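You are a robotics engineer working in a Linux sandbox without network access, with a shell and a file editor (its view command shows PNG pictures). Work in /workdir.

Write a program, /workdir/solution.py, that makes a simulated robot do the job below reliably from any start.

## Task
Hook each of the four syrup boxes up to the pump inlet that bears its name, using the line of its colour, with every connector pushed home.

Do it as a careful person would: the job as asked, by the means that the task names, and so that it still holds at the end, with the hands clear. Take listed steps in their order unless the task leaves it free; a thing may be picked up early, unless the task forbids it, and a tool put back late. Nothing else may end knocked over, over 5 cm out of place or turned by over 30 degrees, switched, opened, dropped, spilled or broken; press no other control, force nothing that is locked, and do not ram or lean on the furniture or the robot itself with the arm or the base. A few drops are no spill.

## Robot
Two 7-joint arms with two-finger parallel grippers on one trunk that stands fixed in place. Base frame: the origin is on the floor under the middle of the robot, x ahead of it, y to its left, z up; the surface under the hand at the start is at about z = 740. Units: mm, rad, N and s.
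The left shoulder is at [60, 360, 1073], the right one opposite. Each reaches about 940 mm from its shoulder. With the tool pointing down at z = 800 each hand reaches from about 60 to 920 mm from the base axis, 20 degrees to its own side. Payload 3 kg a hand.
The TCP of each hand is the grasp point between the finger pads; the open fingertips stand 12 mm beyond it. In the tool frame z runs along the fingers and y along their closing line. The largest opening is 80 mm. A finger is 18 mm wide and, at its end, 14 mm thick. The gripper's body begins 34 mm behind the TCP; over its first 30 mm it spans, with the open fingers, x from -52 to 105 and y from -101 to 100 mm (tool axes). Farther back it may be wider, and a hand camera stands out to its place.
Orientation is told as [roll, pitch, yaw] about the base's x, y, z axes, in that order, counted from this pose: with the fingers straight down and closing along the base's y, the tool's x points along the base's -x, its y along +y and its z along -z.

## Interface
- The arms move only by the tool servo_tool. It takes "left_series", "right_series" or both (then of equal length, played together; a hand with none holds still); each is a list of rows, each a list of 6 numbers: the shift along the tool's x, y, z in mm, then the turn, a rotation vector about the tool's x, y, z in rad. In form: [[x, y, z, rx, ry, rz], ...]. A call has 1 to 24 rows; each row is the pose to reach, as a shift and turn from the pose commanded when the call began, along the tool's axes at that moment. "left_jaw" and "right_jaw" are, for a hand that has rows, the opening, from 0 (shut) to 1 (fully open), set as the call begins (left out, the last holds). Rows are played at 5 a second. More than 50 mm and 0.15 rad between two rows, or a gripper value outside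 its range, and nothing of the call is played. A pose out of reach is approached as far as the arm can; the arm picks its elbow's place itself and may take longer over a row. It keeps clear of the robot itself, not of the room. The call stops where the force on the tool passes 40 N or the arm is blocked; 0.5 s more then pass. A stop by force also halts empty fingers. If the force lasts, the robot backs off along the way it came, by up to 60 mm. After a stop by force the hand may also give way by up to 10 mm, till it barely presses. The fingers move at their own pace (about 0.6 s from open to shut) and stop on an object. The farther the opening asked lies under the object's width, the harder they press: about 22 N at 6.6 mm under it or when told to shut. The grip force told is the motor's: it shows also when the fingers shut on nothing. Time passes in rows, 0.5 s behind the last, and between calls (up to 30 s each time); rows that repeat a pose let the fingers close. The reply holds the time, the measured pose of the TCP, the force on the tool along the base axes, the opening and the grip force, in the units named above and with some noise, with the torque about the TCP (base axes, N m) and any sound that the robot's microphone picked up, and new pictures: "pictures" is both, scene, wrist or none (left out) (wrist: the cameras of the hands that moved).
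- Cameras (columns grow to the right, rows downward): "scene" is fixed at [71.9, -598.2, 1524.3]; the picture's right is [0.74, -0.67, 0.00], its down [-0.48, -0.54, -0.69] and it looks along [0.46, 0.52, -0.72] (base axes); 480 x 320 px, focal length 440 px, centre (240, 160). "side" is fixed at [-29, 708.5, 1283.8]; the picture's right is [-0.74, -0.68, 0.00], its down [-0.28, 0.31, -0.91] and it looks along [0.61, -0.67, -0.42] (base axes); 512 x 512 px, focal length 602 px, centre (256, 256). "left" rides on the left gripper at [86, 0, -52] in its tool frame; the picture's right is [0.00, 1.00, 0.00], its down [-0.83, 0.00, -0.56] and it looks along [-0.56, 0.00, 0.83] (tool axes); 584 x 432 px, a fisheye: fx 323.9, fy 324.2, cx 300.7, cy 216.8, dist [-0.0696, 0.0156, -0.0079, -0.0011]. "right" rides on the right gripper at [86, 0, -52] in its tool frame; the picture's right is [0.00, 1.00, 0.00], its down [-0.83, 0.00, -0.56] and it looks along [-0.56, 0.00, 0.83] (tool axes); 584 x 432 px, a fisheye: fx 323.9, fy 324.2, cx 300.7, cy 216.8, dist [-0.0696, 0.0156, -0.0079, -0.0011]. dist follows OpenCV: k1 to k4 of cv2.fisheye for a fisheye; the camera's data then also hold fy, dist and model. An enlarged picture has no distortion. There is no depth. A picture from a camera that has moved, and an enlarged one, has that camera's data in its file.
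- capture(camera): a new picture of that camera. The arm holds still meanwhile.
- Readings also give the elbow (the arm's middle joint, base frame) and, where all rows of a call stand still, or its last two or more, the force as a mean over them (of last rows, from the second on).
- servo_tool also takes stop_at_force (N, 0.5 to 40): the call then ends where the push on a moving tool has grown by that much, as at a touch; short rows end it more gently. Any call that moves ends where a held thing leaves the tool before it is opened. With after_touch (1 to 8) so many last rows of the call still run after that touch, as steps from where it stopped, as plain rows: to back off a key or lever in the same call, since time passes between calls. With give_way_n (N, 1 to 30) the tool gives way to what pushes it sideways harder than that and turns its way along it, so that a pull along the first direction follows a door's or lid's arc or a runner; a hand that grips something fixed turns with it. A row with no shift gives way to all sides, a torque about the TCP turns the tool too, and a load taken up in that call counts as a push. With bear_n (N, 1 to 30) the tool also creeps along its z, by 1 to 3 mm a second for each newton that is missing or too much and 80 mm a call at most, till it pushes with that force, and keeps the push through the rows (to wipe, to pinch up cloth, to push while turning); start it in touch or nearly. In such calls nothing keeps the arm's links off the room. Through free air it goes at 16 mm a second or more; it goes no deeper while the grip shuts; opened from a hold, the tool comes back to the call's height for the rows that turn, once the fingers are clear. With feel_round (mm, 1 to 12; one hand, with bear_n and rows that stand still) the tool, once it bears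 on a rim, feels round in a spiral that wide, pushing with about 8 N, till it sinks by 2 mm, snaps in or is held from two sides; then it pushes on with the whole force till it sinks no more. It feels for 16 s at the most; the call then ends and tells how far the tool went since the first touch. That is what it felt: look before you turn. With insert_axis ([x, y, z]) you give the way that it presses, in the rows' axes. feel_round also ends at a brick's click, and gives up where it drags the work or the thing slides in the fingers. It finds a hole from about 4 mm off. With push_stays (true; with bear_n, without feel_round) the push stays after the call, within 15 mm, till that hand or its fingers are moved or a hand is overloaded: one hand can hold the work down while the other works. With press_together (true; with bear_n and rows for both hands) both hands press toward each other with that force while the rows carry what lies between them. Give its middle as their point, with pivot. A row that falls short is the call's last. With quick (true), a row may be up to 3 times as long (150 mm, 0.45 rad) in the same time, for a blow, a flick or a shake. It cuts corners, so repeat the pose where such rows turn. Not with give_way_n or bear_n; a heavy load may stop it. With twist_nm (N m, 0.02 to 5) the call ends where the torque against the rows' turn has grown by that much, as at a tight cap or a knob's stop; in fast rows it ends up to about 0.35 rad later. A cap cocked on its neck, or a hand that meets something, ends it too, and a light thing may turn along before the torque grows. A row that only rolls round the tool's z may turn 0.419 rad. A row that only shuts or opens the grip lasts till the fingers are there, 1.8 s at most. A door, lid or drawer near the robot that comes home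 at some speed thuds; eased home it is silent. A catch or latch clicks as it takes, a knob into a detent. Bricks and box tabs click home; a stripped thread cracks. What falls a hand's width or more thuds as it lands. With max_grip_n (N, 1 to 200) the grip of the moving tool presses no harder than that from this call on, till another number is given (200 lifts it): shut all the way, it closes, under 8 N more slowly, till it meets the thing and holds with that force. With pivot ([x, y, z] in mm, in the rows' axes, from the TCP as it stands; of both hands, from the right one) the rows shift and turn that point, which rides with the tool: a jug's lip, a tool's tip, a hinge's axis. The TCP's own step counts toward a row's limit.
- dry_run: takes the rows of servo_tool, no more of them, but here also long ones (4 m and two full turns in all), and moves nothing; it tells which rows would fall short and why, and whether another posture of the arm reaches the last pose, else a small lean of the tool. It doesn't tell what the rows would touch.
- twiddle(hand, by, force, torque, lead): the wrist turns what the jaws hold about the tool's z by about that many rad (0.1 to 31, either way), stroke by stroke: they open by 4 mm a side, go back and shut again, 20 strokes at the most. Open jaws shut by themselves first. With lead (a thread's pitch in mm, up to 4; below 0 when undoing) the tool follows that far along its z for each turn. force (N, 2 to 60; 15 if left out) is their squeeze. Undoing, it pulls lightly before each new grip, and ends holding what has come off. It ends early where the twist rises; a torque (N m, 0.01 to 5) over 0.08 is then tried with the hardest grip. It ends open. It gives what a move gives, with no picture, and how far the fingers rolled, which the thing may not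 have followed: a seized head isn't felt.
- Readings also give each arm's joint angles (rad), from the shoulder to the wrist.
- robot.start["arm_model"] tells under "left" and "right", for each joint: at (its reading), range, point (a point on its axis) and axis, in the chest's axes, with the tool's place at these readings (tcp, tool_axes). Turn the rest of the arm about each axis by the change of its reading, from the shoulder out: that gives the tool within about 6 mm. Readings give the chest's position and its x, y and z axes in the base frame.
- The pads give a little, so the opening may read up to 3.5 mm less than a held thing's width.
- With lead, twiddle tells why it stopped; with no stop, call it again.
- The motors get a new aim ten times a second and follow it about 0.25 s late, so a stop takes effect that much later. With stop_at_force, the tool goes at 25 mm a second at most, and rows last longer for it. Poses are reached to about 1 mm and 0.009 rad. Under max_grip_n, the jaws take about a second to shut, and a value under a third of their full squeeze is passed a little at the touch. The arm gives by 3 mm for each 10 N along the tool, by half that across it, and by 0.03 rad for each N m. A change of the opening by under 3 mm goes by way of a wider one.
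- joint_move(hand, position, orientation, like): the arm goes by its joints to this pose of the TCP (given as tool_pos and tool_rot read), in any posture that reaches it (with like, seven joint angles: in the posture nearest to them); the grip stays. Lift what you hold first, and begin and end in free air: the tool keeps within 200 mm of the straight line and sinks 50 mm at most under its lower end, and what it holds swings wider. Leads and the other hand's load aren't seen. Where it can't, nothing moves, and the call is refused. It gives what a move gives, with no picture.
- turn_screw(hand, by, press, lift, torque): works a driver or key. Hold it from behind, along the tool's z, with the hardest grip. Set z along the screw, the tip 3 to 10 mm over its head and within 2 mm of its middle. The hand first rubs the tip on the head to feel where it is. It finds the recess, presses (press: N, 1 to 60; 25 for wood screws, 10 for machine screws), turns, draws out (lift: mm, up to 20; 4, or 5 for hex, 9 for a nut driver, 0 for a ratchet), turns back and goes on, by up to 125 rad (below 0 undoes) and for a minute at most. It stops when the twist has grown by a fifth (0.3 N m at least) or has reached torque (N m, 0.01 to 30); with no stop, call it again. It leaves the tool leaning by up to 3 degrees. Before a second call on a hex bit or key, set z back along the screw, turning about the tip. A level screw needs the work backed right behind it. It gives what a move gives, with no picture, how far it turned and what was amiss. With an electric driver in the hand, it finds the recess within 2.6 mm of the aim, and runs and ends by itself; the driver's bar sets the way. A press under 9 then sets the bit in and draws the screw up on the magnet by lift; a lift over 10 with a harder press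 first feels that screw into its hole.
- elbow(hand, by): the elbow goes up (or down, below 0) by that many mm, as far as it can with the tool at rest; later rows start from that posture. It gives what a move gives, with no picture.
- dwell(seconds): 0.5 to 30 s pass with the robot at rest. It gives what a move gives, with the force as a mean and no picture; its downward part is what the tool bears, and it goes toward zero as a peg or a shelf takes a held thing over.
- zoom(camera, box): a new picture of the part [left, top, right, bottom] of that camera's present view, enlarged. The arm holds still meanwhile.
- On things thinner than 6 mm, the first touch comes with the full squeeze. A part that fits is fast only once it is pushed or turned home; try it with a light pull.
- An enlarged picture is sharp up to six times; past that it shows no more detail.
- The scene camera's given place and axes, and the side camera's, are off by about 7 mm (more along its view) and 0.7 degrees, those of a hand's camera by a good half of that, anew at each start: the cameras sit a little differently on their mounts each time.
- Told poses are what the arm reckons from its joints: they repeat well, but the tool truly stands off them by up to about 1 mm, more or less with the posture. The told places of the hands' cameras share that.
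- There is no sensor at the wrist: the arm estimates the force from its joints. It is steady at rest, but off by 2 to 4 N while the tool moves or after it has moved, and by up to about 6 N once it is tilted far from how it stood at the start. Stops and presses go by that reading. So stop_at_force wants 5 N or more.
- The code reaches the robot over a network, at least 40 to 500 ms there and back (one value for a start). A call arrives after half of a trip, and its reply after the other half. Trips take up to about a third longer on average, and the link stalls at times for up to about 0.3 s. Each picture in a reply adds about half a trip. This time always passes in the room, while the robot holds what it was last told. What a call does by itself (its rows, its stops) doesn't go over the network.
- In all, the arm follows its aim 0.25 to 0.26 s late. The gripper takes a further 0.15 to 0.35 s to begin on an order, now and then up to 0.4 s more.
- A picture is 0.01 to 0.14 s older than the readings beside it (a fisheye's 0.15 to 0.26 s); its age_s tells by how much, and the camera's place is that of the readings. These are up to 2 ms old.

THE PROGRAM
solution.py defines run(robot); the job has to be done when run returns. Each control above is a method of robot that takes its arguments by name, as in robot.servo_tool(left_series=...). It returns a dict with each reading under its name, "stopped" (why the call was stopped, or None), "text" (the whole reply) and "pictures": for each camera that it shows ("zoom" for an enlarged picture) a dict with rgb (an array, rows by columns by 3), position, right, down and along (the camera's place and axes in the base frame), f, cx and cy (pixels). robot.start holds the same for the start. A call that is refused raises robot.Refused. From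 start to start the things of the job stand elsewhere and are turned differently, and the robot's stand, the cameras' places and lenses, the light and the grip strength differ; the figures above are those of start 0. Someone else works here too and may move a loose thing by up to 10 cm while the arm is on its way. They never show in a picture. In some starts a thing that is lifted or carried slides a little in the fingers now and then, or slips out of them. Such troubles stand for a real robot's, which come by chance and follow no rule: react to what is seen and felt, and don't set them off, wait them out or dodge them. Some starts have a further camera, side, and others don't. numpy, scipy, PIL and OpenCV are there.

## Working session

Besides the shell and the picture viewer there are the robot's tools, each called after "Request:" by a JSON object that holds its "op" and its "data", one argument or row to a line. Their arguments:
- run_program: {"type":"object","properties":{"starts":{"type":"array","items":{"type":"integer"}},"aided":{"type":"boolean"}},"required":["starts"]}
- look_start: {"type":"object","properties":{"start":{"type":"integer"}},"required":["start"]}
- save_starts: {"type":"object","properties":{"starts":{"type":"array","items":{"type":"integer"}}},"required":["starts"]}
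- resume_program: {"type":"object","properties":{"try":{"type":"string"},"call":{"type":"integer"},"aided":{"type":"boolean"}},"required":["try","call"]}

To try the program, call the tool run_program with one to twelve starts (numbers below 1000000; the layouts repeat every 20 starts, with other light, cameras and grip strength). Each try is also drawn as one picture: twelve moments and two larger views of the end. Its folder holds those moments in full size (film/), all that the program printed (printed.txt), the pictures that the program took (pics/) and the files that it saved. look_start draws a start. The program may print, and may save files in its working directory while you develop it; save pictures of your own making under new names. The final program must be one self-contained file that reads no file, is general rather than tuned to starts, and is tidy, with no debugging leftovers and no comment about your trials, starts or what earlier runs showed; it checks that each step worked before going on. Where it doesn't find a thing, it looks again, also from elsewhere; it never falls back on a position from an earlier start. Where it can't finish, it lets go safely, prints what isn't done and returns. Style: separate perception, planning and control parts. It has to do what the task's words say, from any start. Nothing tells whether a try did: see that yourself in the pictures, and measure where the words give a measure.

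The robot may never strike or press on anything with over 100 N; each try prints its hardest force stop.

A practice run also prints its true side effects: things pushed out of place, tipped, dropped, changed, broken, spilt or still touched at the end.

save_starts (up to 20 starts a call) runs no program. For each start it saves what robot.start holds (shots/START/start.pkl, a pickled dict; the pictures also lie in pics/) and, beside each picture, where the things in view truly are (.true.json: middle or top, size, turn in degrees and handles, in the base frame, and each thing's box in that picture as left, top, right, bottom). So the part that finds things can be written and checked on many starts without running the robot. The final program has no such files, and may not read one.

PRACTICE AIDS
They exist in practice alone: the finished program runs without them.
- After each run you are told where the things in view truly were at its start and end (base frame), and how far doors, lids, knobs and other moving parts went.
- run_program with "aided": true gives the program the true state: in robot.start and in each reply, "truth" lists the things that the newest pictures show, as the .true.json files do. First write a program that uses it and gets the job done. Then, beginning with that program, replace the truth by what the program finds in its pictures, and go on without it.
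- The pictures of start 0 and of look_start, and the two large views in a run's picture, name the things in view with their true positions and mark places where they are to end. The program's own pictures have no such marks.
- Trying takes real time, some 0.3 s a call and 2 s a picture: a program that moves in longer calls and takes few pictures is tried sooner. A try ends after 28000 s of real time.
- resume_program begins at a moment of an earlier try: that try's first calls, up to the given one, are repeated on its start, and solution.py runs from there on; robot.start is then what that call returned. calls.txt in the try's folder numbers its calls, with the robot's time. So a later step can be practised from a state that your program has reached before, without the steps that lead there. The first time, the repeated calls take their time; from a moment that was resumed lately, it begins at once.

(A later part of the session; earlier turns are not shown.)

View /workdir/runs/029_start150/film.png

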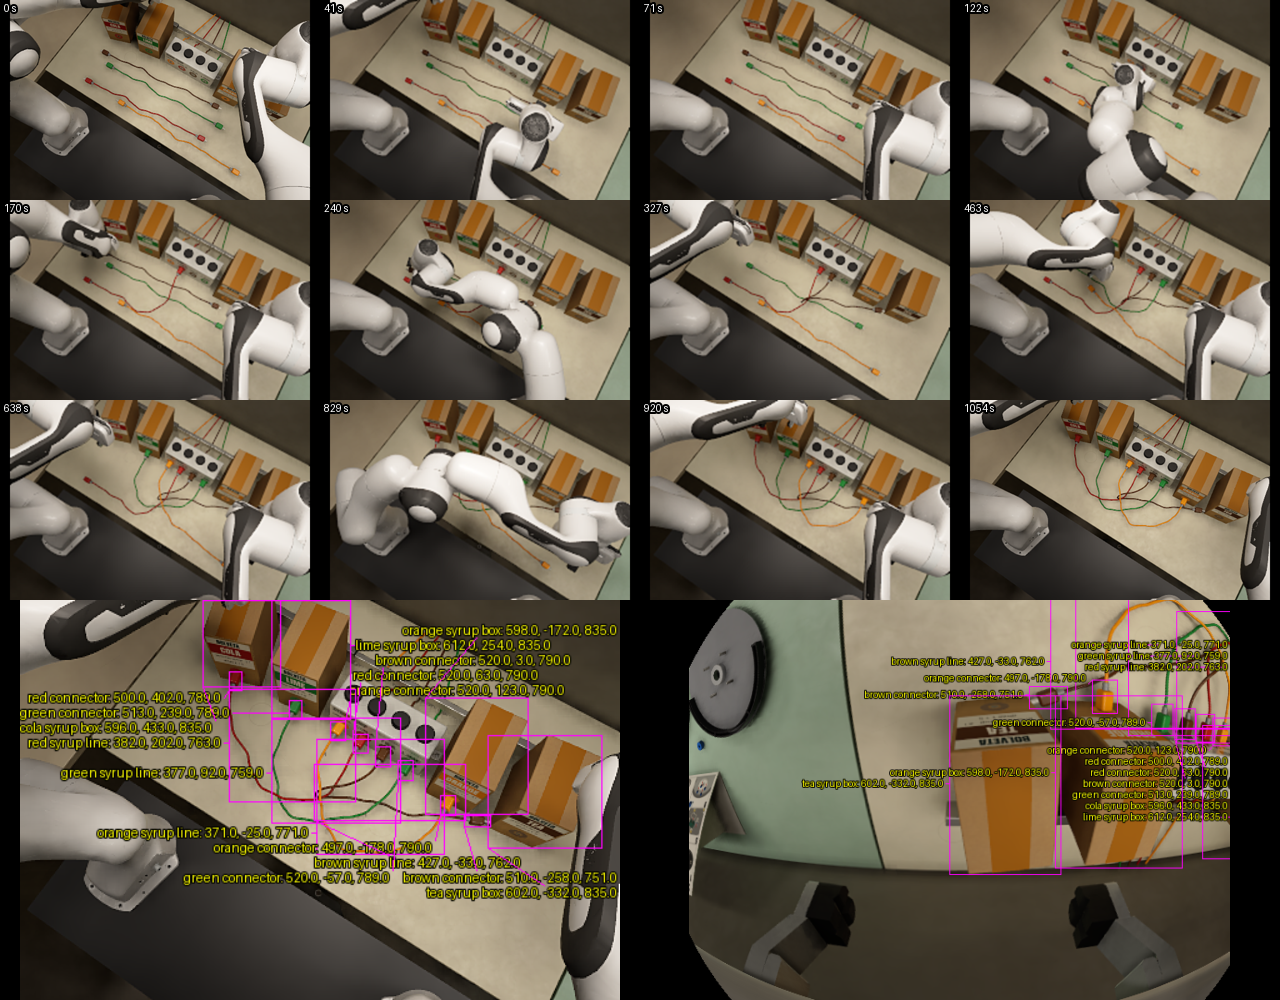

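```bash
cd /workdir; ls dev; wc -l dev/p*.py; cat dev/p5_plan.py
```

```text
build.sh
cal009.pkl
e1.py
e2.py
e3.py
e4.py
e5.py
e6.py
e7.py
e8.py
e9.py
ed.py
endcheck.py
ins.py
joints.py
kin.py
lib0.py
lint.py
mk_e10.py
mkhover.py
mont.py
p1_base.py
p2_view.py
p3_rings.py
p4_lines.py
p5_plan.py
p6_control.py
poses.pkl
pumpx.pkl
scenes.pkl
scenes.py
scenes019.pkl
short.sh
t1.py
t10.py
t11.py
t12.py
t13.py
t14.py
t15.py
t16.py
t17.py
t18.py
t19.py
t2.py
t20.py
t21.py
t22.py
t23.py
t24.py
t25.py
t26.py
t27.py
t28.py
t29.py
t3.py
t30.py
t31.py
t32.py
t33.py
t34.py
t35.py
t36.py
t37.py
t38.py
t39.py
t4.py
t40.py
t41.py
t42.py
t43.py
t44.py
t45.py
t46.py
t47.py
t48.py
t49.py
t5.py
t50.py
t51.py
t52.py
t53.py
t54.py
t55.py
t56.py
t57.py
t59.py
t6.py
t60.py
t62.py
t63.py
t65.py
t66.py
t68.py
t69.py
t7.py
t8.py
t9.py
t_common.py
tr.sh
util.py
x17.py
x58.py
x61.py
x64.py
x67.py
x_dev.py
x_inject.py
zoomsheet.py
  136 dev/p1_base.py
  106 dev/p2_view.py
  213 dev/p3_rings.py
  240 dev/p4_lines.py
  521 dev/p5_plan.py
  617 dev/p6_control.py
 1833 total


# ======================================================================================
# Planning
# ======================================================================================

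CLEAR_Z = TABLE_Z + BOX_HEIGHT + 55.0
LEANS = np.radians([23.0, 19.0, 27.0, 15.0, 31.0])
ROLLS = np.radians(np.arange(-40.0, 41.0, 5.0))
PINCH_LEANS = np.radians([10.0, 20.0, 28.0, 33.0, 0.0, -10.0, -20.0, -30.0])
COLLAR_OPENING, PINCH_OPENING, TUBE_OPENING = 22.0, 45.0, 34.0
BACK = np.array([-1.0, 0.0, 0.0])
EASY_STRAIN, MOST_STRAIN = 25.0, 110.0
MOST_MOVES, MOST_TUGS = 10, 3


def balls(low, high, radius, step):
    """Balls (x, y, z, radius) that line a rounded box."""
    low, high = np.add(low, radius), np.subtract(high, radius)
    points = grid_of(*(np.linspace(a, b, 2 + int((b - a) / step)) for a, b in zip(low, high))).reshape(-1, 3)
    points = points[(np.isclose(points, low) | np.isclose(points, high)).any(1)]
    return np.c_[points, np.full(len(points), radius)]


HAND_SHAPE = np.vstack([
    balls((-19, -101, -100), (19, 101, -34), 10, 12),
    balls((-52, -17, -80), (-15, 17, -44), 4, 10),
    balls((70, -14, -80), (92, 14, -49), 3, 8),
    balls((19, -14, -95), (108, 14, -67), 4, 15),
    balls((-52, -52, -290), (52, 52, -100), 40, 30)])
FINGER_SHAPE = np.vstack([balls((-9, 0, -12), (9, 14, 12), 1.5, 6), balls((-10, 4, -34), (10, 30, -12), 4, 10)])
CONNECTOR_BODY, CONNECTOR_STEM = (-BODY_HALF, BODY_HALF), ((COLLAR_END, -6, -6), (SPIGOT_END, 6, 6))
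CONNECTOR_SHAPE = np.vstack([balls(*CONNECTOR_BODY, 4, 8), balls(*CONNECTOR_STEM, 5.5, 6)])


def hand_shape(opening, grasp=None):
    """The hand as balls in the tool's frame; with a grasp, also the connector that it holds."""
    finger = FINGER_SHAPE + [0.0, opening / 2, 0.0, 0.0]
    held = [np.c_[grasp.to_local(CONNECTOR_SHAPE[:, :3]), CONNECTOR_SHAPE[:, 3]]] if grasp else []
    return np.vstack([HAND_SHAPE, finger, finger * [1, -1, 1, 1]] + held)


def fingertip_reach(lean):
    return 9.0 * np.cos(lean) + 12.0 * np.sin(lean)


def lean_of(tool):
    return float(np.arccos(np.clip(-tool.R[2, 2], -1.0, 1.0)))


def facing(tool):
    """The heading in which a hand's camera looks."""
    return wrap(tool.yaw - np.pi)


def camera_at(place, yaw, lean):
    """The pose of the tool that puts its camera at a place."""
    axes = tool_axes(yaw, lean)
    return Pose(np.asarray(place, float) - axes @ CAMERA_IN_TOOL, axes)


def strain(hand, tools):
    """For each pose of a tool, by how much the arm is more folded, stretched or cocked at the wrist than it likes."""
    pointing = np.array([tool.R[:, 2] for tool in tools])
    wrists = np.array([tool.p for tool in tools]) - WRIST_LENGTH * pointing
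    outward = wrists - SHOULDERS[hand]
    along, across = np.sum(outward * pointing, 1), np.linalg.norm(np.cross(outward, pointing), axis=1) - WRIST_OFFSET
    span = np.hypot(along, across)
    spread = np.arccos(np.clip((span ** 2 + FOREARM ** 2 - UPPER_ARM ** 2) / (2 * span * FOREARM), -1.0, 1.0))
    wrist_bend = np.arctan2(across, along) - spread - FOREARM_KINK
    to_other_arm = np.linalg.norm((wrists - SHOULDERS[hand] * [1, -1, 1])[:, :2], axis=1)
    excess = [235.0 - span, -100.0 * wrist_bend, 0.1 * (span - 520.0), 2.0 * (span - 680.0), 270.0 - to_other_arm]
    return np.maximum(excess, 0).sum(0)


def strain_from_above(hand, tools):
    """For each pose of a tool, the worst strain on the way straight down to it."""
    lifted = [[at_height(tool, z) for tool in tools] for z in (CLEAR_Z - 110.0, CLEAR_Z)]
    return np.max([strain(hand, poses) for poses in [tools] + lifted], 0)


def collar_grasp(lean):
    """The tool in the connector's frame with the fingers on the collar, right behind the body."""
    height = 12.0 * np.cos(lean) + 9.0 * np.sin(lean) + 2.0 - BODY_HALF[2]
    return Pose(np.array([-BODY_HALF[0] - fingertip_reach(lean), 0.0, height]), tool_axes(0.0, lean))


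def pinch_grasp(yaw, lean):
    """The tool in the connector's frame with the fingertips on the body's two ends."""
    axes = tool_axes(yaw, lean)
    return Pose(-17.5 * axes[:, 2], axes)


def above_table(tool, shape, gap=1.5):
    """The pose, raised if need be so that the shape keeps off the table."""
    lowest = np.min(tool.to_world(shape[:, :3])[:, 2] - shape[:, 3])
    return tool.shifted(max(TABLE_Z + gap - lowest, 0.0) * UP)


def as_taken(pose, lean):
    """The frame in which to take a connector by its collar: unrolled, and pitched as far as the hand can follow."""
    pitch = np.clip(pose.pitch, LEANS.min() - lean - 0.15, LEANS.max() - lean + 0.02)
    return tilted_pose(pose.along(-BODY_HALF[0]).p, pose.yaw, pitch).along(BODY_HALF[0])


def steps_along(start, path, step, turn_step):
    poses = []
    for a, b in zip([start] + path, path):
        count = np.ceil(max(np.linalg.norm(b.p - a.p) / step, np.linalg.norm(turn_of(a.R.T @ b.R)) / turn_step, 1e-3))
        poses += [a.towards(b, (k + 1) / count) for k in range(int(count))]
    return poses


class Obstacles:
    """Things on the table as maps of the distance to them, one map for each height."""

    ORIGIN, SIZE, CELL = np.array([50.0, -800.0]), (600, 1067), 1.5

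    def __init__(self, outlines=(), points=np.zeros((0, 3))):
        masks = {}
        for outline in outlines:
            mask = masks.setdefault(4 * np.ceil(outline[:, 2].max() / 4), np.ones(self.SIZE, np.uint8))
            cv2.fillConvexPoly(mask, cv2.convexHull(np.stack(self.cells(outline)[::-1], -1).astype(np.int32)), 0)
        tops = TABLE_Z + 8 * np.ceil((points[:, 2] + TUBE_RADIUS - TABLE_Z) / 8)
        for top in np.unique(tops):
            masks.setdefault(top, np.ones(self.SIZE, np.uint8))[self.cells(points[tops == top])] = 0
        self.layers = [(top, self.CELL * cv2.distanceTransform(mask, cv2.DIST_L2, 5)) for top, mask in masks.items()]

    def cells(self, points):
        cells = np.clip(np.rint((points[..., :2] - self.ORIGIN) / self.CELL).astype(int), 0, np.array(self.SIZE) - 1)
        return cells[..., 0], cells[..., 1]

    def clearance(self, poses, shape):
        """For each pose the gap between the shape there and the nearest thing."""
        points = np.array([pose.to_world(shape[:, :3]) for pose in poses], np.float32).reshape(-1, len(shape), 3)
        cells = self.cells(points)
        gaps = np.full(points.shape[:2], 500.0, np.float32)
        for top, distance in self.layers:
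            gaps = np.minimum(gaps, np.hypot(distance[cells], np.maximum(points[..., 2] - top, 0)))
        return (gaps - shape[:, 3]).min(1)


def connector_outlines(pose):
    return [pose.to_world(list(product(*zip(low, high)))) for low, high in (CONNECTOR_BODY, CONNECTOR_STEM)]


def solids(scene, without=None):
    """Boxes, pump and connectors."""
    poses = [c.pose for c in scene.loose if c is not without] + [seat(scene.ports[port]) for port in scene.plugged]
    return Obstacles([corners_of(block) for block in blocks_of(scene.ports)] + sum(map(connector_outlines, poses), []))


def other_tubes(scene, connector):
    return Obstacles(points=np.vstack([points for colour, points in scene.tubes.items() if colour != connector.colour]))


def carry_routes(hand, obstacles, start, goal, shape, heights):
    """Free ways by which to carry something up, round the boxes' near side and down; the easiest first."""
    routes = []
    for z in list(heights) + [CLEAR_Z - 70.0, CLEAR_Z - 35.0, CLEAR_Z]:
        first, last = at_height(start, z), at_height(goal, z)
        middle = first.towards(last, 0.5)
        detours = [[], [Pose(middle.p, first.R)], [Pose(middle.p, last.R)], [middle.shifted(-40.0 * BACK)]]
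        detours += [[pose.shifted(back * BACK) for pose in poses] for back in (30.0, 60.0, 100.0, 150.0)
                    for poses in ([middle], [first, last])]
        for detour in detours:
            poses = [first] + steps_along(first, detour + [last], 10.0, 0.08)
            gaps = obstacles.clearance(poses, shape)
            if gaps.min() >= min(14.0, gaps[0] - 1.0, gaps[-1] - 1.0):
                cost = strain(hand, poses).max() + 0.3 * (z - min(heights)) + 0.5 * len(poses) + 3.0 * len(detour)
                routes.append((cost, [first] + detour + [last, goal]))
    return [route for _, route in sorted(routes, key=lambda entry: entry[0])[:20]]


def ways_up(tool, z, shoulder):
    """Ways up for an empty hand: straight, or for a cramped arm with the tool tipped or away from the shoulder."""
    outward = unit((tool.p - shoulder) * [1, 1, 0])
    for away, tip in product((0.0, 60.0), (0.0, 0.3, 0.55, -0.35, 0.8)):
        yield [Pose(at_height(tool, z).p + away * outward, turn(tip * np.cross(outward, UP)) @ tool.R)]


def overhead_pose(hand, pose, grasp):
    """From where a hand looks down on a connector: right above it and facing as it will take it, if the arm allows."""
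    place = at_height(pose, CLEAR_Z + 75.0).p
    inward = unit((SHOULDERS[hand] - place) * [1, 1, 0])
    options = np.array(list(product((1.0, 0.7, 0.4, 0.0), (0.0, 45.0, 90.0))))
    tools = [camera_at(place + nearer * inward, share * facing(pose @ grasp), np.radians(-15.0))
             for share, nearer in options]
    return tools[int(np.argmin(strain(hand, tools) + options @ [-30.0, 0.5]))]


def viewing_pose(home, grasp):
    """Where the hand stops on its way in, to look at the port."""
    return home.along(-36.0).shifted(68.0 * home.R[:, 2]) @ grasp


@dataclass
class Action:
    """Something that a hand does so that a connector gets into a port; `grasp` is the tool in the connector's frame."""
    hand: str
    port: Port
    connector: Connector
    grasp: Pose
    cost: float

    def way_down(self):
        pick = self.connector.pose @ self.grasp
        return [overhead_pose(self.hand, self.connector.pose, self.grasp), at_height(pick, CLEAR_Z), pick]


@dataclass
class Plug(Action):
    """Take a connector by its collar and push it into its port."""
    roll: float
    route: list
    easy: bool
    tube_gap: float

    def way(self, scene):
        home = seat(scene.ports[self.port], self.roll)
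        return self.way_down() + self.route + [home.along(-28.0) @ self.grasp, home @ self.grasp]


@dataclass
class Shift(Action):
    """Pinch a connector by its ends and lay it where a hand can get at its collar; the tool goes to `goal`."""
    goal: Pose

    def way(self, _scene):
        way = self.way_down()
        return way + [way[-1].shifted(35.0 * UP), self.goal.shifted(35.0 * UP), self.goal]


@dataclass
class Tug(Shift):
    """Jerk a tube out from under a box, too fast for the heavy box to follow, and lay its connector down."""
    stroke: list

    def way(self, scene):
        way = super().way(scene)
        return way[:-2] + self.stroke + way[-2:]


@dataclass
class Drag(Shift):
    """Draw a connector out of a corner by its tube."""


def ends_and_ports(scene):
    """Each loose connector with the port that it goes to; of two, the left one goes to the left port."""
    pairs = []
    for colour in COLOURS:
        ends = sorted((c for c in scene.loose if c.colour == colour), key=lambda c: c.pose.p[1])
        ports = [port for port in PORTS if port.colour == colour and port not in scene.plugged]
        ports.sort(key=lambda port: scene.ports[port].p[1])
        if len(ends) == 1 and len(ports) == 2:
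            ports = [ports[int(ends[0].pose.yaw > 0)]]
        pairs += zip(ends, ports)
    return pairs


Entry = namedtuple("Entry", "cost hand lean roll strain poses")


def entries(obstacles, port_pose, margin=4.0):
    """For each hand and lean that allow it, the best roll with which to push a connector home; the best first.

    Where none keeps the margin to the things around, it makes do with less.
    """
    found = []
    for lean in LEANS:
        grasp, homes = collar_grasp(lean), [seat(port_pose, roll) for roll in ROLLS]
        ways = [[home.along(depth) @ grasp for depth in (1.5, -20.0)] for home in homes]
        room = obstacles.clearance(sum(ways, []), HAND_SHAPE).reshape(-1, 2).min(1)
        views_from = [viewing_pose(home, grasp) for home in homes]
        for hand in HANDS:
            strains = np.maximum(strain(hand, views_from), strain(hand, [way[0] for way in ways]))
            costs = np.degrees(np.abs(ROLLS) + 0.8 * abs(lean - LEANS[0])) + 2.5 * np.maximum(11.0 - room, 0) + strains
            costs[(room < margin) | (strains > MOST_STRAIN)] = np.inf
            best = int(np.argmin(costs))
            if np.isfinite(costs[best]):
                found.append(Entry(costs[best], hand, lean, ROLLS[best], strains[best], ways[best]))
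    if not found and margin > 0.0:
        return entries(obstacles, port_pose, margin - 3.0)
    return sorted(found, key=lambda entry: entry.cost)


def future_tube(scene, port):
    """Where a tube may hang once it is in a port: it curves down to the table and toward the pump's middle."""
    face = scene.ports[port]
    side = np.sign(face.to_local(blocks_of(scene.ports)[-1].face.p)[1])
    radius, run = grid_of([110.0, 170.0, 400.0], np.arange(0.0, 170.0, 4.0)).reshape(-1, 2).T
    back, aside = radius * np.sin(run / radius), side * radius * (1.0 - np.cos(run / radius))
    return seat(face).to_world(np.c_[COLLAR_END - back, aside, hanging_height(run) - PORT_Z])


def in_the_way(scene, port, entry, poses):
    """Whether connectors that lie so are under the hand at a port, or would be hard to get at once that is plugged."""
    places = np.array([pose.along(-12.0).p[:2] for pose in poses])
    hand = np.vstack([np.c_[pose.to_world(HAND_SHAPE[:, :3]), HAND_SHAPE[:, 3]] for pose in entry.poses])
    low = hand[hand[:, 2] - hand[:, 3] < LYING_Z + BODY_HALF[2] + 6.0]
    under_hand = (cdist(places, low[:, :2]) < low[:, 3] + 42.0).any(1)
    under_tube = cdist(places, future_tube(scene, port)[:, :2]).min(1) < 42.0
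    return under_hand | under_tube | (np.linalg.norm(places - scene.ports[port].p[:2], axis=1) < 135.0)


def spoils(scene, port, entries_elsewhere):
    """Whether a connector in this port, or its tube, would be in the hand's way at other ports."""
    later = Obstacles(connector_outlines(seat(scene.ports[port])), future_tube(scene, port))
    return any(later.clearance(entry.poses, HAND_SHAPE).min() < 7.0 for entry in entries_elsewhere)


def plugs_for(scene, connector, port):
    hard, soft = solids(scene, connector), other_tubes(scene, connector)
    shape, options = hand_shape(COLLAR_OPENING), entries(hard, scene.ports[port])
    for entry in options:
        grasp = collar_grasp(entry.lean)
        poses = [connector.pose.along(back) @ grasp for back in (0.0, -5.0)]
        view_from = viewing_pose(seat(scene.ports[port], entry.roll), grasp)
        route = [at_height(poses[0], view_from.p[2]), view_from]
        worst = max(strain_from_above(entry.hand, poses).max(),
                    strain(entry.hand, steps_along(route[0], route, 40.0, 0.3)).max())
        if hard.clearance(poses, shape).min() >= 4.0 and worst < MOST_STRAIN:
            cost = entry.cost + max(worst - entry.strain, 0.0)
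            easy = worst < entry.strain + EASY_STRAIN and cost < options[0].cost + 2 * EASY_STRAIN
            tube_gap = soft.clearance(poses, shape).min()
            yield Plug(entry.hand, port, connector, grasp, cost, entry.roll, route, easy, tube_gap)


def shifts_for(scene, connector, port, lanes, least=15.0):
    """Ways to lay the connector where it can be taken by its collar, out of the way of the given entries."""
    hard, soft = solids(scene, connector), other_tubes(scene, connector)
    here, shape = connector.pose, hand_shape(PINCH_OPENING)
    options = list(product((-np.pi / 2, np.pi / 2), np.radians([0, -10, 10, -20, 20]), PINCH_LEANS))
    grasps = [pinch_grasp(side + skew, tilt) for side, skew, tilt in options]
    picks = [here @ grasp for grasp in grasps]
    room = hard.clearance(picks, shape)
    costs = (np.degrees([abs(skew) + 0.2 * abs(tilt - PINCH_LEANS[0]) + 0.3 * abs(wrap(here.yaw + side))
                         for side, skew, tilt in options])
             + 3.0 * np.maximum(12.0 - room, 0) + 3.0 * np.maximum(2.0 - soft.clearance(picks, shape), 0))
    goals, goal_costs = resting_places(scene, connector, port, lanes, least) if room.max() >= 3.0 else ([], [])
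    for hand in HANDS if goals else ():
        strains = strain_from_above(hand, picks)
        for k in [k for k in np.argsort(costs + strains) if room[k] >= 3.0 and strains[k] < MOST_STRAIN][:3]:
            side, _, tilt = options[k]
            tilts = np.array([tilt, max(tilt, 0.0)])
            tools = [goal @ pinch_grasp(side, then) for goal in goals for then in tilts]
            totals = 0.3 * np.add.outer(goal_costs, 100.0 * (tilts - tilt)).ravel() + strain_from_above(hand, tools)
            totals[hard.clearance(tools, shape) < 5.0] = np.inf
            if np.isfinite(totals.min()):
                cost = costs[k] + strains[k] + totals.min()
                yield Shift(hand, port, connector, grasps[k], cost, tools[np.argmin(totals)])


def tugs_for(scene, box):
    """Ways to free the tube that is nearest to a corner of a box. A tug along the box's face would drag the box."""
    corners = scene.ports[box].to_world([[0.0, side * BOX_WIDTH / 2, 0.0] for side in (-1, 1)])[:, :2]
    gaps = {colour: cdist(corners, tube[:, :2]).min(1, initial=np.inf) for colour, tube in scene.tubes.items()}
    colour = min(gaps, key=lambda colour: gaps[colour].min())
    pin = np.r_[corners[np.argmin(gaps[colour])], LYING_Z + 32.0]
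    for connector, port in ends_and_ports(scene):
        if port.colour == colour and gaps[colour].min() < 20.0:
            away, hard = (connector.pose.p - pin)[:2], solids(scene, connector)
            for shift, slant in product(shifts_for(scene, connector, port, {}), np.radians([45.0, 55.0])):
                yaw = np.sign(away[1]) * (np.pi / 2 + slant)
                stroke = [level_pose(pin + (np.linalg.norm(away) + extra) * heading(yaw), yaw) @ shift.grasp
                          for extra in (-35.0, 55.0)]
                if hard.clearance(stroke, hand_shape(32.0, shift.grasp)).min() > 5.0:
                    cost = shift.cost + strain(shift.hand, stroke).max() - 60.0 * slant
                    yield Tug(**vars(replace(shift, cost=cost)), stroke=stroke)


def free_stretches(tube, start):
    """Where a tube lies straight on the table: the place, its heading and how far along the tube from `start`."""
    points = np.vstack([start, tube[::16]])
    steps = cdist(points[:, :2], points[:, :2])
    for point, distance in zip(points, dijkstra(np.where(steps < 45.0, steps, 0.0), indices=0)):
        near = tube[np.linalg.norm(tube - point, axis=1) < 16.0, :2]
        if len(near) > 100 and 15.0 < distance < 380.0 and point[2] < LYING_Z:
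            spread, ways = np.linalg.eigh(np.cov(near.T))
            if spread[1] > 6.0 * spread[0]:
                yield np.r_[near.mean(0), TABLE_Z], np.arctan2(ways[1, 1], ways[0, 1]), distance


def drags_for(scene, connector, port):
    """Places at which to take the connector's tube, each with a pull away from the connector and from the boxes."""
    hard, soft = solids(scene), other_tubes(scene, connector)
    shape = np.vstack([hand_shape(opening) for opening in (TUBE_OPENING, TUBE_OPENING / 3)])
    seats = [seat(scene.ports[other]) for other in scene.plugged if other.colour == connector.colour]
    drags = []
    for place, yaw, distance in free_stretches(scene.tubes[connector.colour], connector.pose.along(COLLAR_END - 8.0).p):
        for skew, back in product((0.0, 0.4, -0.4, 0.7, -0.7), (0.9, 0.5, 0.1)):
            pick = Pose(place + 13.5 * UP, tool_axes(np.arctan(np.tan(yaw + skew)), 0.0))
            pull = (80.0 + 0.2 * distance) * unit(unit((place - connector.pose.p) * [1, 1, 0]) + back * BACK)
            goal = Pose(np.r_[np.clip((place + pull)[:2], *scene.area), pick.p[2] + 3.0], pick.R)
            taut = any(apart(goal, end) > max(apart(pick, end), LINE_LENGTH - distance - 120.0) for end in seats)
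            room = hard.clearance([pick, goal], shape).min() if apart(pick, goal) > 30.0 and not taut else 0.0
            if room >= 6.0:
                crowded = max(4.0 - soft.clearance([pick], shape)[0], 0)
                cost = 0.3 * distance + 30.0 * (1.0 + abs(skew) - back) + max(20.0 - room, 0) + 12.0 * crowded
                drags += [Drag(hand, port, connector, connector.pose.inverse() @ pick,
                               cost + strain_from_above(hand, [pick, goal]).max(), goal) for hand in HANDS]
    return sorted(drags, key=lambda drag: drag.cost)[:60:10]


def resting_places(scene, connector, port, lanes, least):
    """Poses on the table, at least so far from a connector, at which a hand can take it for its port; and their costs.

    A connector trails its stiff tube: wherever it is laid, it turns toward where that comes from.
    """
    hard, soft = solids(scene, connector), other_tubes(scene, connector)
    here, shape = connector.pose, hand_shape(COLLAR_OPENING)
    offsets = np.arange(-224.0, 225.0, 16.0)
    places = grid_of(here.p[0] + offsets, here.p[1] + offsets, LYING_Z).reshape(-1, 3)
    places = places[((places[:, :2] > scene.area[0]) & (places[:, :2] < scene.area[1])).all(1)]
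    ends = [(seat(scene.ports[p]).p, 0.8 * LINE_LENGTH) for p in scene.plugged if p.colour == connector.colour]
    ends += [(c.pose.p, LINE_LENGTH + 20.0) for c in scene.loose if c.colour == connector.colour and c is not connector]
    for end, length in ends:
        places = places[np.linalg.norm(places - end, axis=1) < max(length, np.linalg.norm(here.p - end))]
    options = entries(solids(replace(scene, loose=[])), scene.ports[port])
    if not options or not len(places):
        return [], []
    local = here.to_local(places)
    distances = np.linalg.norm(local, axis=1)
    trailing = wrap(here.yaw + 0.6 * np.arctan2(local[:, 1], np.maximum(local[:, 0] + 170.0, 100.0)))
    goals = [level_pose(place, yaw) for place, yaw in zip(places, trailing)]
    costs = distances + 0.7 * np.maximum(-local[:, 0], 0) + 2.0 * np.degrees(np.maximum(np.abs(trailing) - 1.75, 0))
    costs += 8.0 * np.maximum(6.0 - soft.clearance(goals, CONNECTOR_SHAPE), 0)
    for other, entry in lanes.items():
        costs += 250.0 * in_the_way(scene, other, entry, goals)
    room = hard.clearance(goals, CONNECTOR_SHAPE)
    for twist in (-0.25, 0.25):
        tools = [goal @ level_pose(np.zeros(3), twist) @ collar_grasp(options[0].lean) for goal in goals]
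        room = np.minimum(room, hard.clearance(tools, shape))
        strains = {hand: strain_from_above(hand, tools) for hand in HANDS}
        costs += 4.0 * np.maximum(14.0 - soft.clearance(tools, shape), 0)
        costs += 1.5 * np.min([entry.cost - options[0].cost + strains[entry.hand] for entry in options], 0)
    costs += 5.0 * np.maximum(25.0 - room, 0)
    best = [k for k in np.argsort(costs) if room[k] >= 5.0 and distances[k] >= least][:60]
    return [goals[k] for k in best], costs[best]


class Planner:
    """Proposes what to do next, and remembers what has failed.

    The pump's ends go before the boxes' ends, as hardly a connector lies where their tubes come
    down. A port waits while the hand needs the room before it at another port. A connector is shifted
    only where it can't well be taken as it lies, or where it is in the way; the more often it has been
    shifted, the less the planner asks of its place.
    """

    def __init__(self):
        self.failed, self.moves, self.tugs = [], Counter(), 0

    def note(self, action, worked):
        if isinstance(action, Tug):
            self.tugs += 1
        elif not isinstance(action, Plug):
            self.moves[action.port] += 1
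        if not worked:
            self.failed.append(action)

    def failures(self, kind, connector):
        """How often an action of this kind has failed on the connector as it lies now."""
        return sum(type(action) is kind and action.connector.colour == connector.colour
                   and apart(action.connector.pose, connector.pose) < 12.0 for action in self.failed)

    def ranked(self, actions):
        """The actions by their cost, to which each failure of their like adds."""
        def cost(action):
            alike = [old for old in self.failed
                     if (type(old), old.port, old.hand) == (type(action), action.port, action.hand)]
            return action.cost + sum(25.0 if np.allclose(old.grasp.R, action.grasp.R) else 12.0 for old in alike)

        return sorted(actions, key=cost)

    def actions(self, scene):
        for box in scene.propped if self.tugs < MOST_TUGS else ():
            yield from self.ranked(tugs_for(scene, box))
        fixed = solids(replace(scene, loose=[]))
        ends, best = {}, {}
        for connector, port in ends_and_ports(scene):
            options = entries(fixed, scene.ports[port])
            if options:
                ends[port], best[port] = connector, options[0]
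        rivals = {port: [best[other] for other in ends if other != port and other.kind == port.kind] for port in ends}
        rank = {port: (port.kind == "box", spoils(scene, port, rivals[port])) for port in ends}
        for counts, level in product(((0, 1), (2, 3)), sorted(set(rank.values()))):
            for actions in self.remedies(scene, ends, best, rank, level, counts):
                yield from self.ranked(actions)

    def remedies(self, scene, ends, best, rank, level, counts):
        """Groups of actions for the ports of one rank, the most direct first, of kinds that have failed so often."""
        def due(kind, port):
            return self.failures(kind, ends[port]) == count and (kind is Plug or self.moves[port] < MOST_MOVES)

        def good_enough(plug):
            moves = self.moves[plug.port]
            return (plug.easy or moves >= 3) and (plug.tube_gap > 1.0 or moves >= 2 and not count)

        @cache
        def plugs(port):
            return list(plugs_for(scene, ends[port], port))

        hindering = {port: [other for other in ends if other != port and self.moves[other] < 3
                            and in_the_way(scene, port, best[port], [ends[other].pose])[0]]
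                     for port in ends if rank[port] == level}
        stage = sorted(hindering, key=lambda port: (len(hindering[port]), -ends[port].pose.p[0]))
        to_move = [(port, moved) for port in stage for moved in hindering[port] or [port]]
        for count in counts:
            free = [port for port in stage if due(Plug, port) and not hindering[port]]
            yield from (filter(good_enough, plugs(port)) for port in free)
            for port, moved in (pair for pair in to_move if due(Shift, pair[1])):
                lanes = {other: best[other] for other in ends
                         if other != moved and (other == port or rank[other] < rank[moved])}
                yield shifts_for(scene, ends[moved], moved, lanes, 15.0 + 20.0 * min(self.moves[moved], 3))
            yield from map(plugs, free)
            yield from (drags_for(scene, ends[moved], moved) for _, moved in to_move if due(Drag, moved))
        for count, port in product(counts, stage):
            if hindering[port] and due(Plug, port):
                yield plugs(port)
```

```bash
cd /workdir; cat dev/scenes.py dev/t47.py dev/t48.py dev/t50.py; cat dev/t_common.py; cat dev/build.sh
```

```text
# builds scenes.pkl: (folder, call, ports, plugged, loose, tubes, area) from runs' traces and pictures
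exec(open('/workdir/dev/t_common.py').read())
class H:
    def __init__(s,n): s.name=n
out=[]
for f in sys.argv[1:]:
    V=run_views(f); hands=[H('left'),H('right')]; ob=Observer(hands); last=None
    for l in open(f'/workdir/runs/{f}/trace.txt'):
        w=l.split()
        if len(w)<2: continue
        if w[1]=='ports': ob.ports={Port(k,c): level_pose([float(x),float(y),790],np.radians(float(a))) for k,c,x,y,a in re.findall(r'(\w+):(\w+) P\((\S+) (\S+) \S+ y(\S+) ',l)}
        if w[1]=='choose':
            m=re.search(r'(pump|box):(\w+) ',l); last=Port(*m.groups()) if m else None
        if w[1]=='plug' and w[2]=='->': ob.plugged[last]=None
        if w[1]=='scene':
            c=int(w[0]); ks=[k for k in V if k<=c and V[k][1].dist is not None]
            views={h:V[max(k for k in ks if V[k][0]==h.name and V[k][1].camera.p[2]>1150)][1] for h in hands}
            xs, outward = ob.pump[0] + np.arange(-TABLE_BEFORE_PUMP, 100.0), np.arange(-70.0, TABLE_BESIDE_PUMP)
            tops={h:TopView(v,xs,np.sort(ob.pump[1]+SIDE[h.name]*outward),blocks_of(ob.ports)) for h,v in views.items()}
            loose=[(k,float(x),float(y),np.radians(float(a))) for k,x,y,a in re.findall(r'(\w+) (-?\d+) (-?\d+) y(-?\d+)',l)]
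            if ob.area is None:
                pl=np.array([e[1:3] for e in loose]+[p.p[:2] for p in ob.ports.values()]); ob.area=np.array([pl.min(0)-[0,60],pl.max(0)+[0,60]])
            out.append((f,c,{tuple(k):(v.p,v.yaw) for k,v in ob.ports.items()},[tuple(p) for p in ob.plugged],loose,{k:ob.tube(k,tops).astype(np.float32) for k in COLOURS},ob.area))
    print(f,len(out))
pickle.dump(out,open('/workdir/dev/scenes.pkl','wb'))
exec(open('/workdir/dev/t_common.py').read())
from itertools import islice
x=open('/workdir/dev/x_dev.py').read(); exec(x[x.index('def _fmt'):x.index('def _note')])
S=pickle.load(open('/workdir/dev/scenes.pkl','rb'))
def mk(e):
    f,c,ports,pl,loose,tubes,area=e
    return Scene({Port(*k):level_pose(*v) for k,v in ports.items()},{Port(*p) for p in pl},[],[Connector(k,level_pose([x,y,LYING_Z],a)) for k,x,y,a in loose],{k:v.astype(float) for k,v in tubes.items()},area)
if __name__=='__main__':
  for a in sys.argv[2:]:
    s,c=a.split(':')
    for e in ([e for e in S if e[0].endswith(s)] if c=='all' else [min((e for e in S if e[0].endswith(s)),key=lambda e:abs(e[1]-int(c)))]):
        t=time.time(); acts=list(islice(Planner().actions(mk(e)),int(sys.argv[1])))
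        print(e[0][-2:],e[1],'%.1fs'%(time.time()-t),*['\n    '*(len(acts)>1)+_fmt(a) for a in acts])
exec(open('/workdir/dev/t47.py').read().split("if __name__")[0])
def draw(scene, extra=(), path='/workdir/view/a.png'):
    im=np.full((620,1300,3),255,np.uint8)
    def px(p): return (int(650-p[1]),int(800-p[0]))
    cols={'green':(0,160,0),'brown':(40,70,120),'red':(0,0,220),'orange':(0,140,255)}
    for b in blocks_of(scene.ports):
        cv2.polylines(im,[cv2.convexHull(np.array([px(p) for p in corners_of(b)]))],True,(90,90,90),1)
    for k,t in scene.tubes.items():
        for p in t[::2]: cv2.circle(im,px(p),1,cols[k],-1)
    for c in scene.loose:
        for o in connector_outlines(c.pose): cv2.polylines(im,[cv2.convexHull(np.array([px(p) for p in o]))],True,(0,0,0),1)
    cv2.rectangle(im,px(scene.area[0]),px(scene.area[1]),(200,200,200),1)
    for a,b in extra: cv2.arrowedLine(im,px(a),px(b),(255,0,0),1)
    cv2.imwrite(path,im)
s,c=sys.argv[1].split(':')
e=min((e for e in S if e[0].endswith(s)),key=lambda e:abs(e[1]-int(c)))
sc=mk(e); print(_fmt(sc), sc.plugged)
ex=[]
for con,port in ends_and_ports(sc):

    print(port, _fmt(con))
    ds=drags_for(sc,con,port)
    for a in ds: print('  ',_fmt(a)); ex.append(((con.pose@a.grasp).p,a.goal.p))
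draw(sc,ex)
exec(open('/workdir/dev/t48.py').read().split("s,c=sys")[0])
ims=[]
for a in sys.argv[1:]:
    s,c=a.split(':')
    e=min((e for e in S if e[0].endswith(s)),key=lambda e:abs(e[1]-int(c))); sc=mk(e)
    fixed=solids(replace(sc,loose=[])); print(a)
    ends={p:c for c,p in ends_and_ports(sc)}
    for p,c in ends.items():
        o=entries(fixed,sc.ports[p])
        hind=[_fmt(q) for q in ends if q!=p and in_the_way(sc,p,o[0],[ends[q].pose])[0]]
        pl=sorted(plugs_for(sc,c,p),key=lambda a:a.cost)
        print('  ',_fmt(p),'best %s c%.0f l%.0f r%.0f s%.0f'%(o[0].hand,o[0].cost,np.degrees(o[0].lean),np.degrees(o[0].roll),o[0].strain),'hind',hind,[_fmt(x).split(' grasp ')[0][5:6]+_fmt(x).split(' grasp y0')[1] for x in pl[:2]])
    draw(sc); im=cv2.imread('/workdir/view/a.png')[150:620,50:1250]; cv2.putText(im,a,(5,20),0,0.7,(0,0,0),2); ims.append(cv2.resize(im,None,fx=0.6,fy=0.6,interpolation=cv2.INTER_AREA)[...,::-1])
sheet(ims,2)
import pickle, glob, time, sys, json, re
src = ''.join(open(f).read() for f in sorted(glob.glob('/workdir/dev/p[0-9]*.py')))
exec(compile(src, 'all', 'exec'), globals())
import util
np.set_printoptions(precision=2, suppress=True, linewidth=170)
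def tool_of(rep, h): return Pose(np.array(rep[h + '_tool_pos'], float), Rotation.from_euler('xyz', rep[h + '_tool_rot']).as_matrix() @ TOOL_DOWN)
def true_ports(s):
    out = {}
    for t in util.truth(s):
        if 'box' in t['name']:
            y = np.radians(t['yaw'] + 90); out[t['name'].split()[0]] = (np.array(t['centre']) - 85 * heading(y), np.degrees(y))
    return out
def survey_views(s, run='006'):
    st = pickle.load(open(f'/workdir/shots/{s}/start.pkl', 'rb'))
    rel = {h: View(st['pictures'][h], tool_of(st, h)).told.inverse() @ tool_of(st, h) for h in HANDS}
    out = []
    for h, rep, pic in pickle.load(open(f'/workdir/runs/{run}_start{s}/log.pkl', 'rb')):
        if pic.get('model') == 'fisheye': tool = View(pic, Pose(np.zeros(3), np.eye(3))).told @ rel[h]
        out.append((h, View(pic, tool)))
    return out
def run_views(folder, refit=False):
    """{call number: (hand, View)} with the mounts fitted in that run."""
    from PIL import Image
    folder = '/workdir/runs/' + folder
    data = pickle.load(open(folder + '/log.pkl', 'rb')); start, log = data[:2]
    cal = data[2] if len(data) > 2 else None
    files = sorted((f for f in glob.glob(folder + '/pics/*.png') if not f.split('/')[-1].startswith('000')), key=lambda f: int(f.split('/')[-1].split('_')[0]))
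    out, rd, k = {}, dict(start), 0
    for i, (n, kw, rep) in enumerate(log):
        rd.update(rep)
        for cam, pic in rep.get('pictures', {}).items():
            h = kw.get('camera', cam)
            pic = dict(pic, rgb=np.array(Image.open(files[k]).convert('RGB'))); k += 1
            if h in HANDS: out[i + 1] = (h, View(pic, tool_of(rd, h), *(cal[h] if cal else ())))
    if refit:
        for h in HANDS:
            vs = [View(v.picture, v.tool, np.zeros(6), v.white) for k, (hh, v) in sorted(out.items())[:8] if hh == h]
            m = fit_mount(vs, sum((sight_ports(v) for v in vs), []))
            for hh, v in out.values():
                if hh == h: v.camera = v.mounted(m)
    return out
def overlay(view, poses, path=None, scale=1):
    im = cv2.resize(view.rgb.astype(np.uint8), None, fx=scale, fy=scale).copy()
    for pose, col in poses:
        pts, nrm = outline_of(view, pose)
        for u, v in (outline_pixels(view, pose, pts, nrm) + 0.5) * scale - 0.5: cv2.circle(im, (int(round(u)), int(round(v))), 1, col, -1)
    if path: cv2.imwrite(path, im[..., ::-1])
    return im
def folder_views(folder, s):
    """[(file number, hand, kind, View)] from a run's pics alone; mounts fitted from its first 8 pictures."""
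    st = pickle.load(open(f'/workdir/shots/{s % 20}/start.pkl', 'rb'))
    rel = {h: View(st['pictures'][h], tool_of(st, h)).told.inverse() @ tool_of(st, h) for h in HANDS}
    files = sorted((f for f in glob.glob(f'/workdir/runs/{folder}/pics/*.png') if not f.split('/')[-1].startswith('000')), key=lambda f: int(f.split('/')[-1].split('_')[0]))
    out = []; last = {}
    for f in files:
        n, kind = f.split('/')[-1][:-4].split('_'); pic = util.load(f)
        if kind in HANDS: h = kind
        else: h = min(last, key=lambda k: np.linalg.norm(last[k] - pic['position'])) if min(np.linalg.norm(last[k] - pic['position']) for k in last) < 2 else h
        if kind in HANDS: last[h] = pic['position']
        out.append((int(n), h, kind, View(pic, View(pic, Pose(np.zeros(3), np.eye(3))).told @ rel[h])))
    for h in HANDS:
        vs = [v for n, hh, k, v in out[:8] if hh == h]
        table = vs[0].project(grid_of(np.arange(350.0, 470, 5), np.arange(-250.0, 250, 5) + vs[0].camera.p[1], TABLE_Z))
        white = np.median(vs[0].sample(table).reshape(-1, 3), 0)
        for v in vs: v.white = white
        m = fit_mount(vs, sum((sight_ports(v) for v in vs), []))
        for n, hh, k, v in out:
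            if hh == h: v.white = white; v.camera = v.mounted(m)
    return out
def hovers(path='/workdir/view/hovers.pkl'):
    def mk(e):
        pic, tp, tR, cp, cR, w = e; v = View(dict(pic, rgb=cv2.imdecode(pic['rgb'], 1)), Pose(tp, tR), white=w); v.camera = Pose(cp, cR); return v
    for folder, a, b, h, col, c, yaw, A, B in pickle.load(open(path, 'rb')):
        yield f'{folder[-2:]}:{b}', h, col, level_pose(c, np.radians(yaw)).along(-1.0), mk(A), mk(B)
def crop(v, poses, centre, mm=32, size=240, label='', gamma=0.65):
    import copy
    p = v.project(centre).astype(int); r = int(mm / v.mm_per_pixel(centre)); w = copy.copy(v); w.rgb = 255 * (v.rgb / 255) ** gamma
    im = np.pad(overlay(w, poses), ((400, 400), (400, 400), (0, 0)))
    im = cv2.resize(im[p[1] + 400 - r:p[1] + 400 + r, p[0] + 400 - r:p[0] + 400 + r], (size, size), interpolation=cv2.INTER_AREA)
    cv2.putText(im, label, (3, 14), 0, 0.45, (0, 0, 255), 1); return im
def sheet(ims, cols, path='/workdir/view/a.png'):
    ims = ims + [ims[0] * 0] * (-len(ims) % cols)
    cv2.imwrite(path, np.vstack([np.hstack(ims[k:k + cols]) for k in range(0, len(ims), cols)])[..., ::-1])
#!/bin/sh
# build.sh [final]
cd /workdir/dev
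if [ "$1" = final ]; then cat p[0-9]*.py > ../solution.py; else cat p[0-9]*.py x_dev.py > ../solution.py; fi
python3 -c "import ast;ast.parse(open('../solution.py').read())"
```

```bash
cd /workdir/dev; cp scenes.pkl scenes_old.pkl; python3 scenes.py 029_start150; grep -n "scene\|choose" ../runs/029_start150/trace.txt | cut -c1-260
```

```text
029_start150 16
39: 34 scene  -> Scene(green 401 -216 y-87; green 377 372 y90; brown 422 430 y93; brown 472 -157 y-84; red 310 -174 y-84; red 259 412 y96; orange 262 -372 y-90; orange 254 217 y90)
43: 37 choose  -> [right Plug right pump:red at 310 -174 y-84 grasp y0 l23 cost 0 roll 0 easy 1 tube 11]
83: 71 scene  -> Scene(green 400 -216 y-87; green 378 372 y90; brown 422 430 y93; brown 473 -157 y-84; red 259 422 y93; orange 254 217 y90; orange 262 -373 y-90)
85: 72 choose  -> [left Shift left pump:brown at 422 430 y93 grasp y-90 l-0 cost 135 goal 310 430 f22 l-0]
113: 96 scene  -> Scene(green 377 372 y93; green 401 -216 y-87; brown 471 -131 y-81; brown 311 432 y111; red 260 421 y93; orange 254 216 y90; orange 262 -372 y-90)
117: 99 choose  -> [right Plug right pump:brown at 311 432 y111 grasp y0 l23 cost 17 roll 0 easy 1 tube 20]
161:137 scene  -> Scene(green 400 -217 y-87; green 378 373 y90; brown 504 -260 y-75; red 260 422 y93; orange 254 217 y90; orange 262 -373 y-90)
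165:140 choose  -> [left Plug left pump:green at 400 -217 y-87 grasp y0 l23 cost 0 roll 0 easy 1 tube 23]
205:174 scene  -> Scene(green 378 367 y93; brown 504 -260 y-78; red 260 421 y93; orange 254 217 y90; orange 262 -373 y-90)
207:175 choose  -> [left Shift left pump:orange at 254 217 y90 grasp y-90 l-30 cost 39 goal 342 215 f-15 l-30]
235:199 scene  -> Scene(green 379 367 y93; brown 504 -259 y-78; red 260 421 y93; orange 262 -365 y-90; orange 336 217 y75)
237:200 choose  -> [left Plug left pump:orange at 336 217 y75 grasp y0 l23 cost 11 roll 10 easy 1 tube 14]
278:235 scene  -> Scene(green 379 367 y93; brown 504 -259 y-78; red 260 421 y96; orange 264 -323 y-96)
282:238 choose  -> [right Plug right box:green at 379 367 y93 grasp y0 l23 cost 11 roll 0 easy 1 tube 40]
322:272 scene  -> Scene(brown 504 -259 y-75; red 260 421 y93; orange 265 -322 y-96)
326:275 choose  -> [left Shift left box:brown at 504 -259 y-75 grasp y70 l28 cost 143 goal 352 -225 f-16 l28]
340:285 scene  -> Scene(brown 512 -257 y-66; red 260 421 y93; orange 264 -323 y-96)
342:286 choose  -> [left Shift left box:red at 260 421 y93 grasp y-90 l-30 cost 83 goal 348 419 f-12 l-30]
368:308 scene  -> Scene(brown 513 -257 y-66; red 342 424 y69; orange 264 -323 y-96)
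372:311 choose  -> [right Plug right box:red at 342 424 y69 grasp y0 l27 cost 74 roll 30 easy 1 tube 85]
414:347 scene  -> Scene(brown 510 -256 y-68; orange 264 -323 y-96)
418:350 choose  -> [left Plug left box:orange at 264 -323 y-96 grasp y0 l27 cost 7 roll 0 easy 1 tube 138]
459:385 scene  -> Scene(brown 513 -257 y-63)
460:385 choose  -> [None None]
481:403 scene  -> Scene(brown 512 -258 y-66)
482:403 choose  -> [None None]
489:409 scene  -> Scene(brown 513 -256 y-66)
490:409 choose  -> [None None]
525:439 scene  -> Scene(brown 511 -256 y-66)
526:439 choose  -> [None None]
529:441 scene  -> Scene(brown 510 -256 y-68)
```

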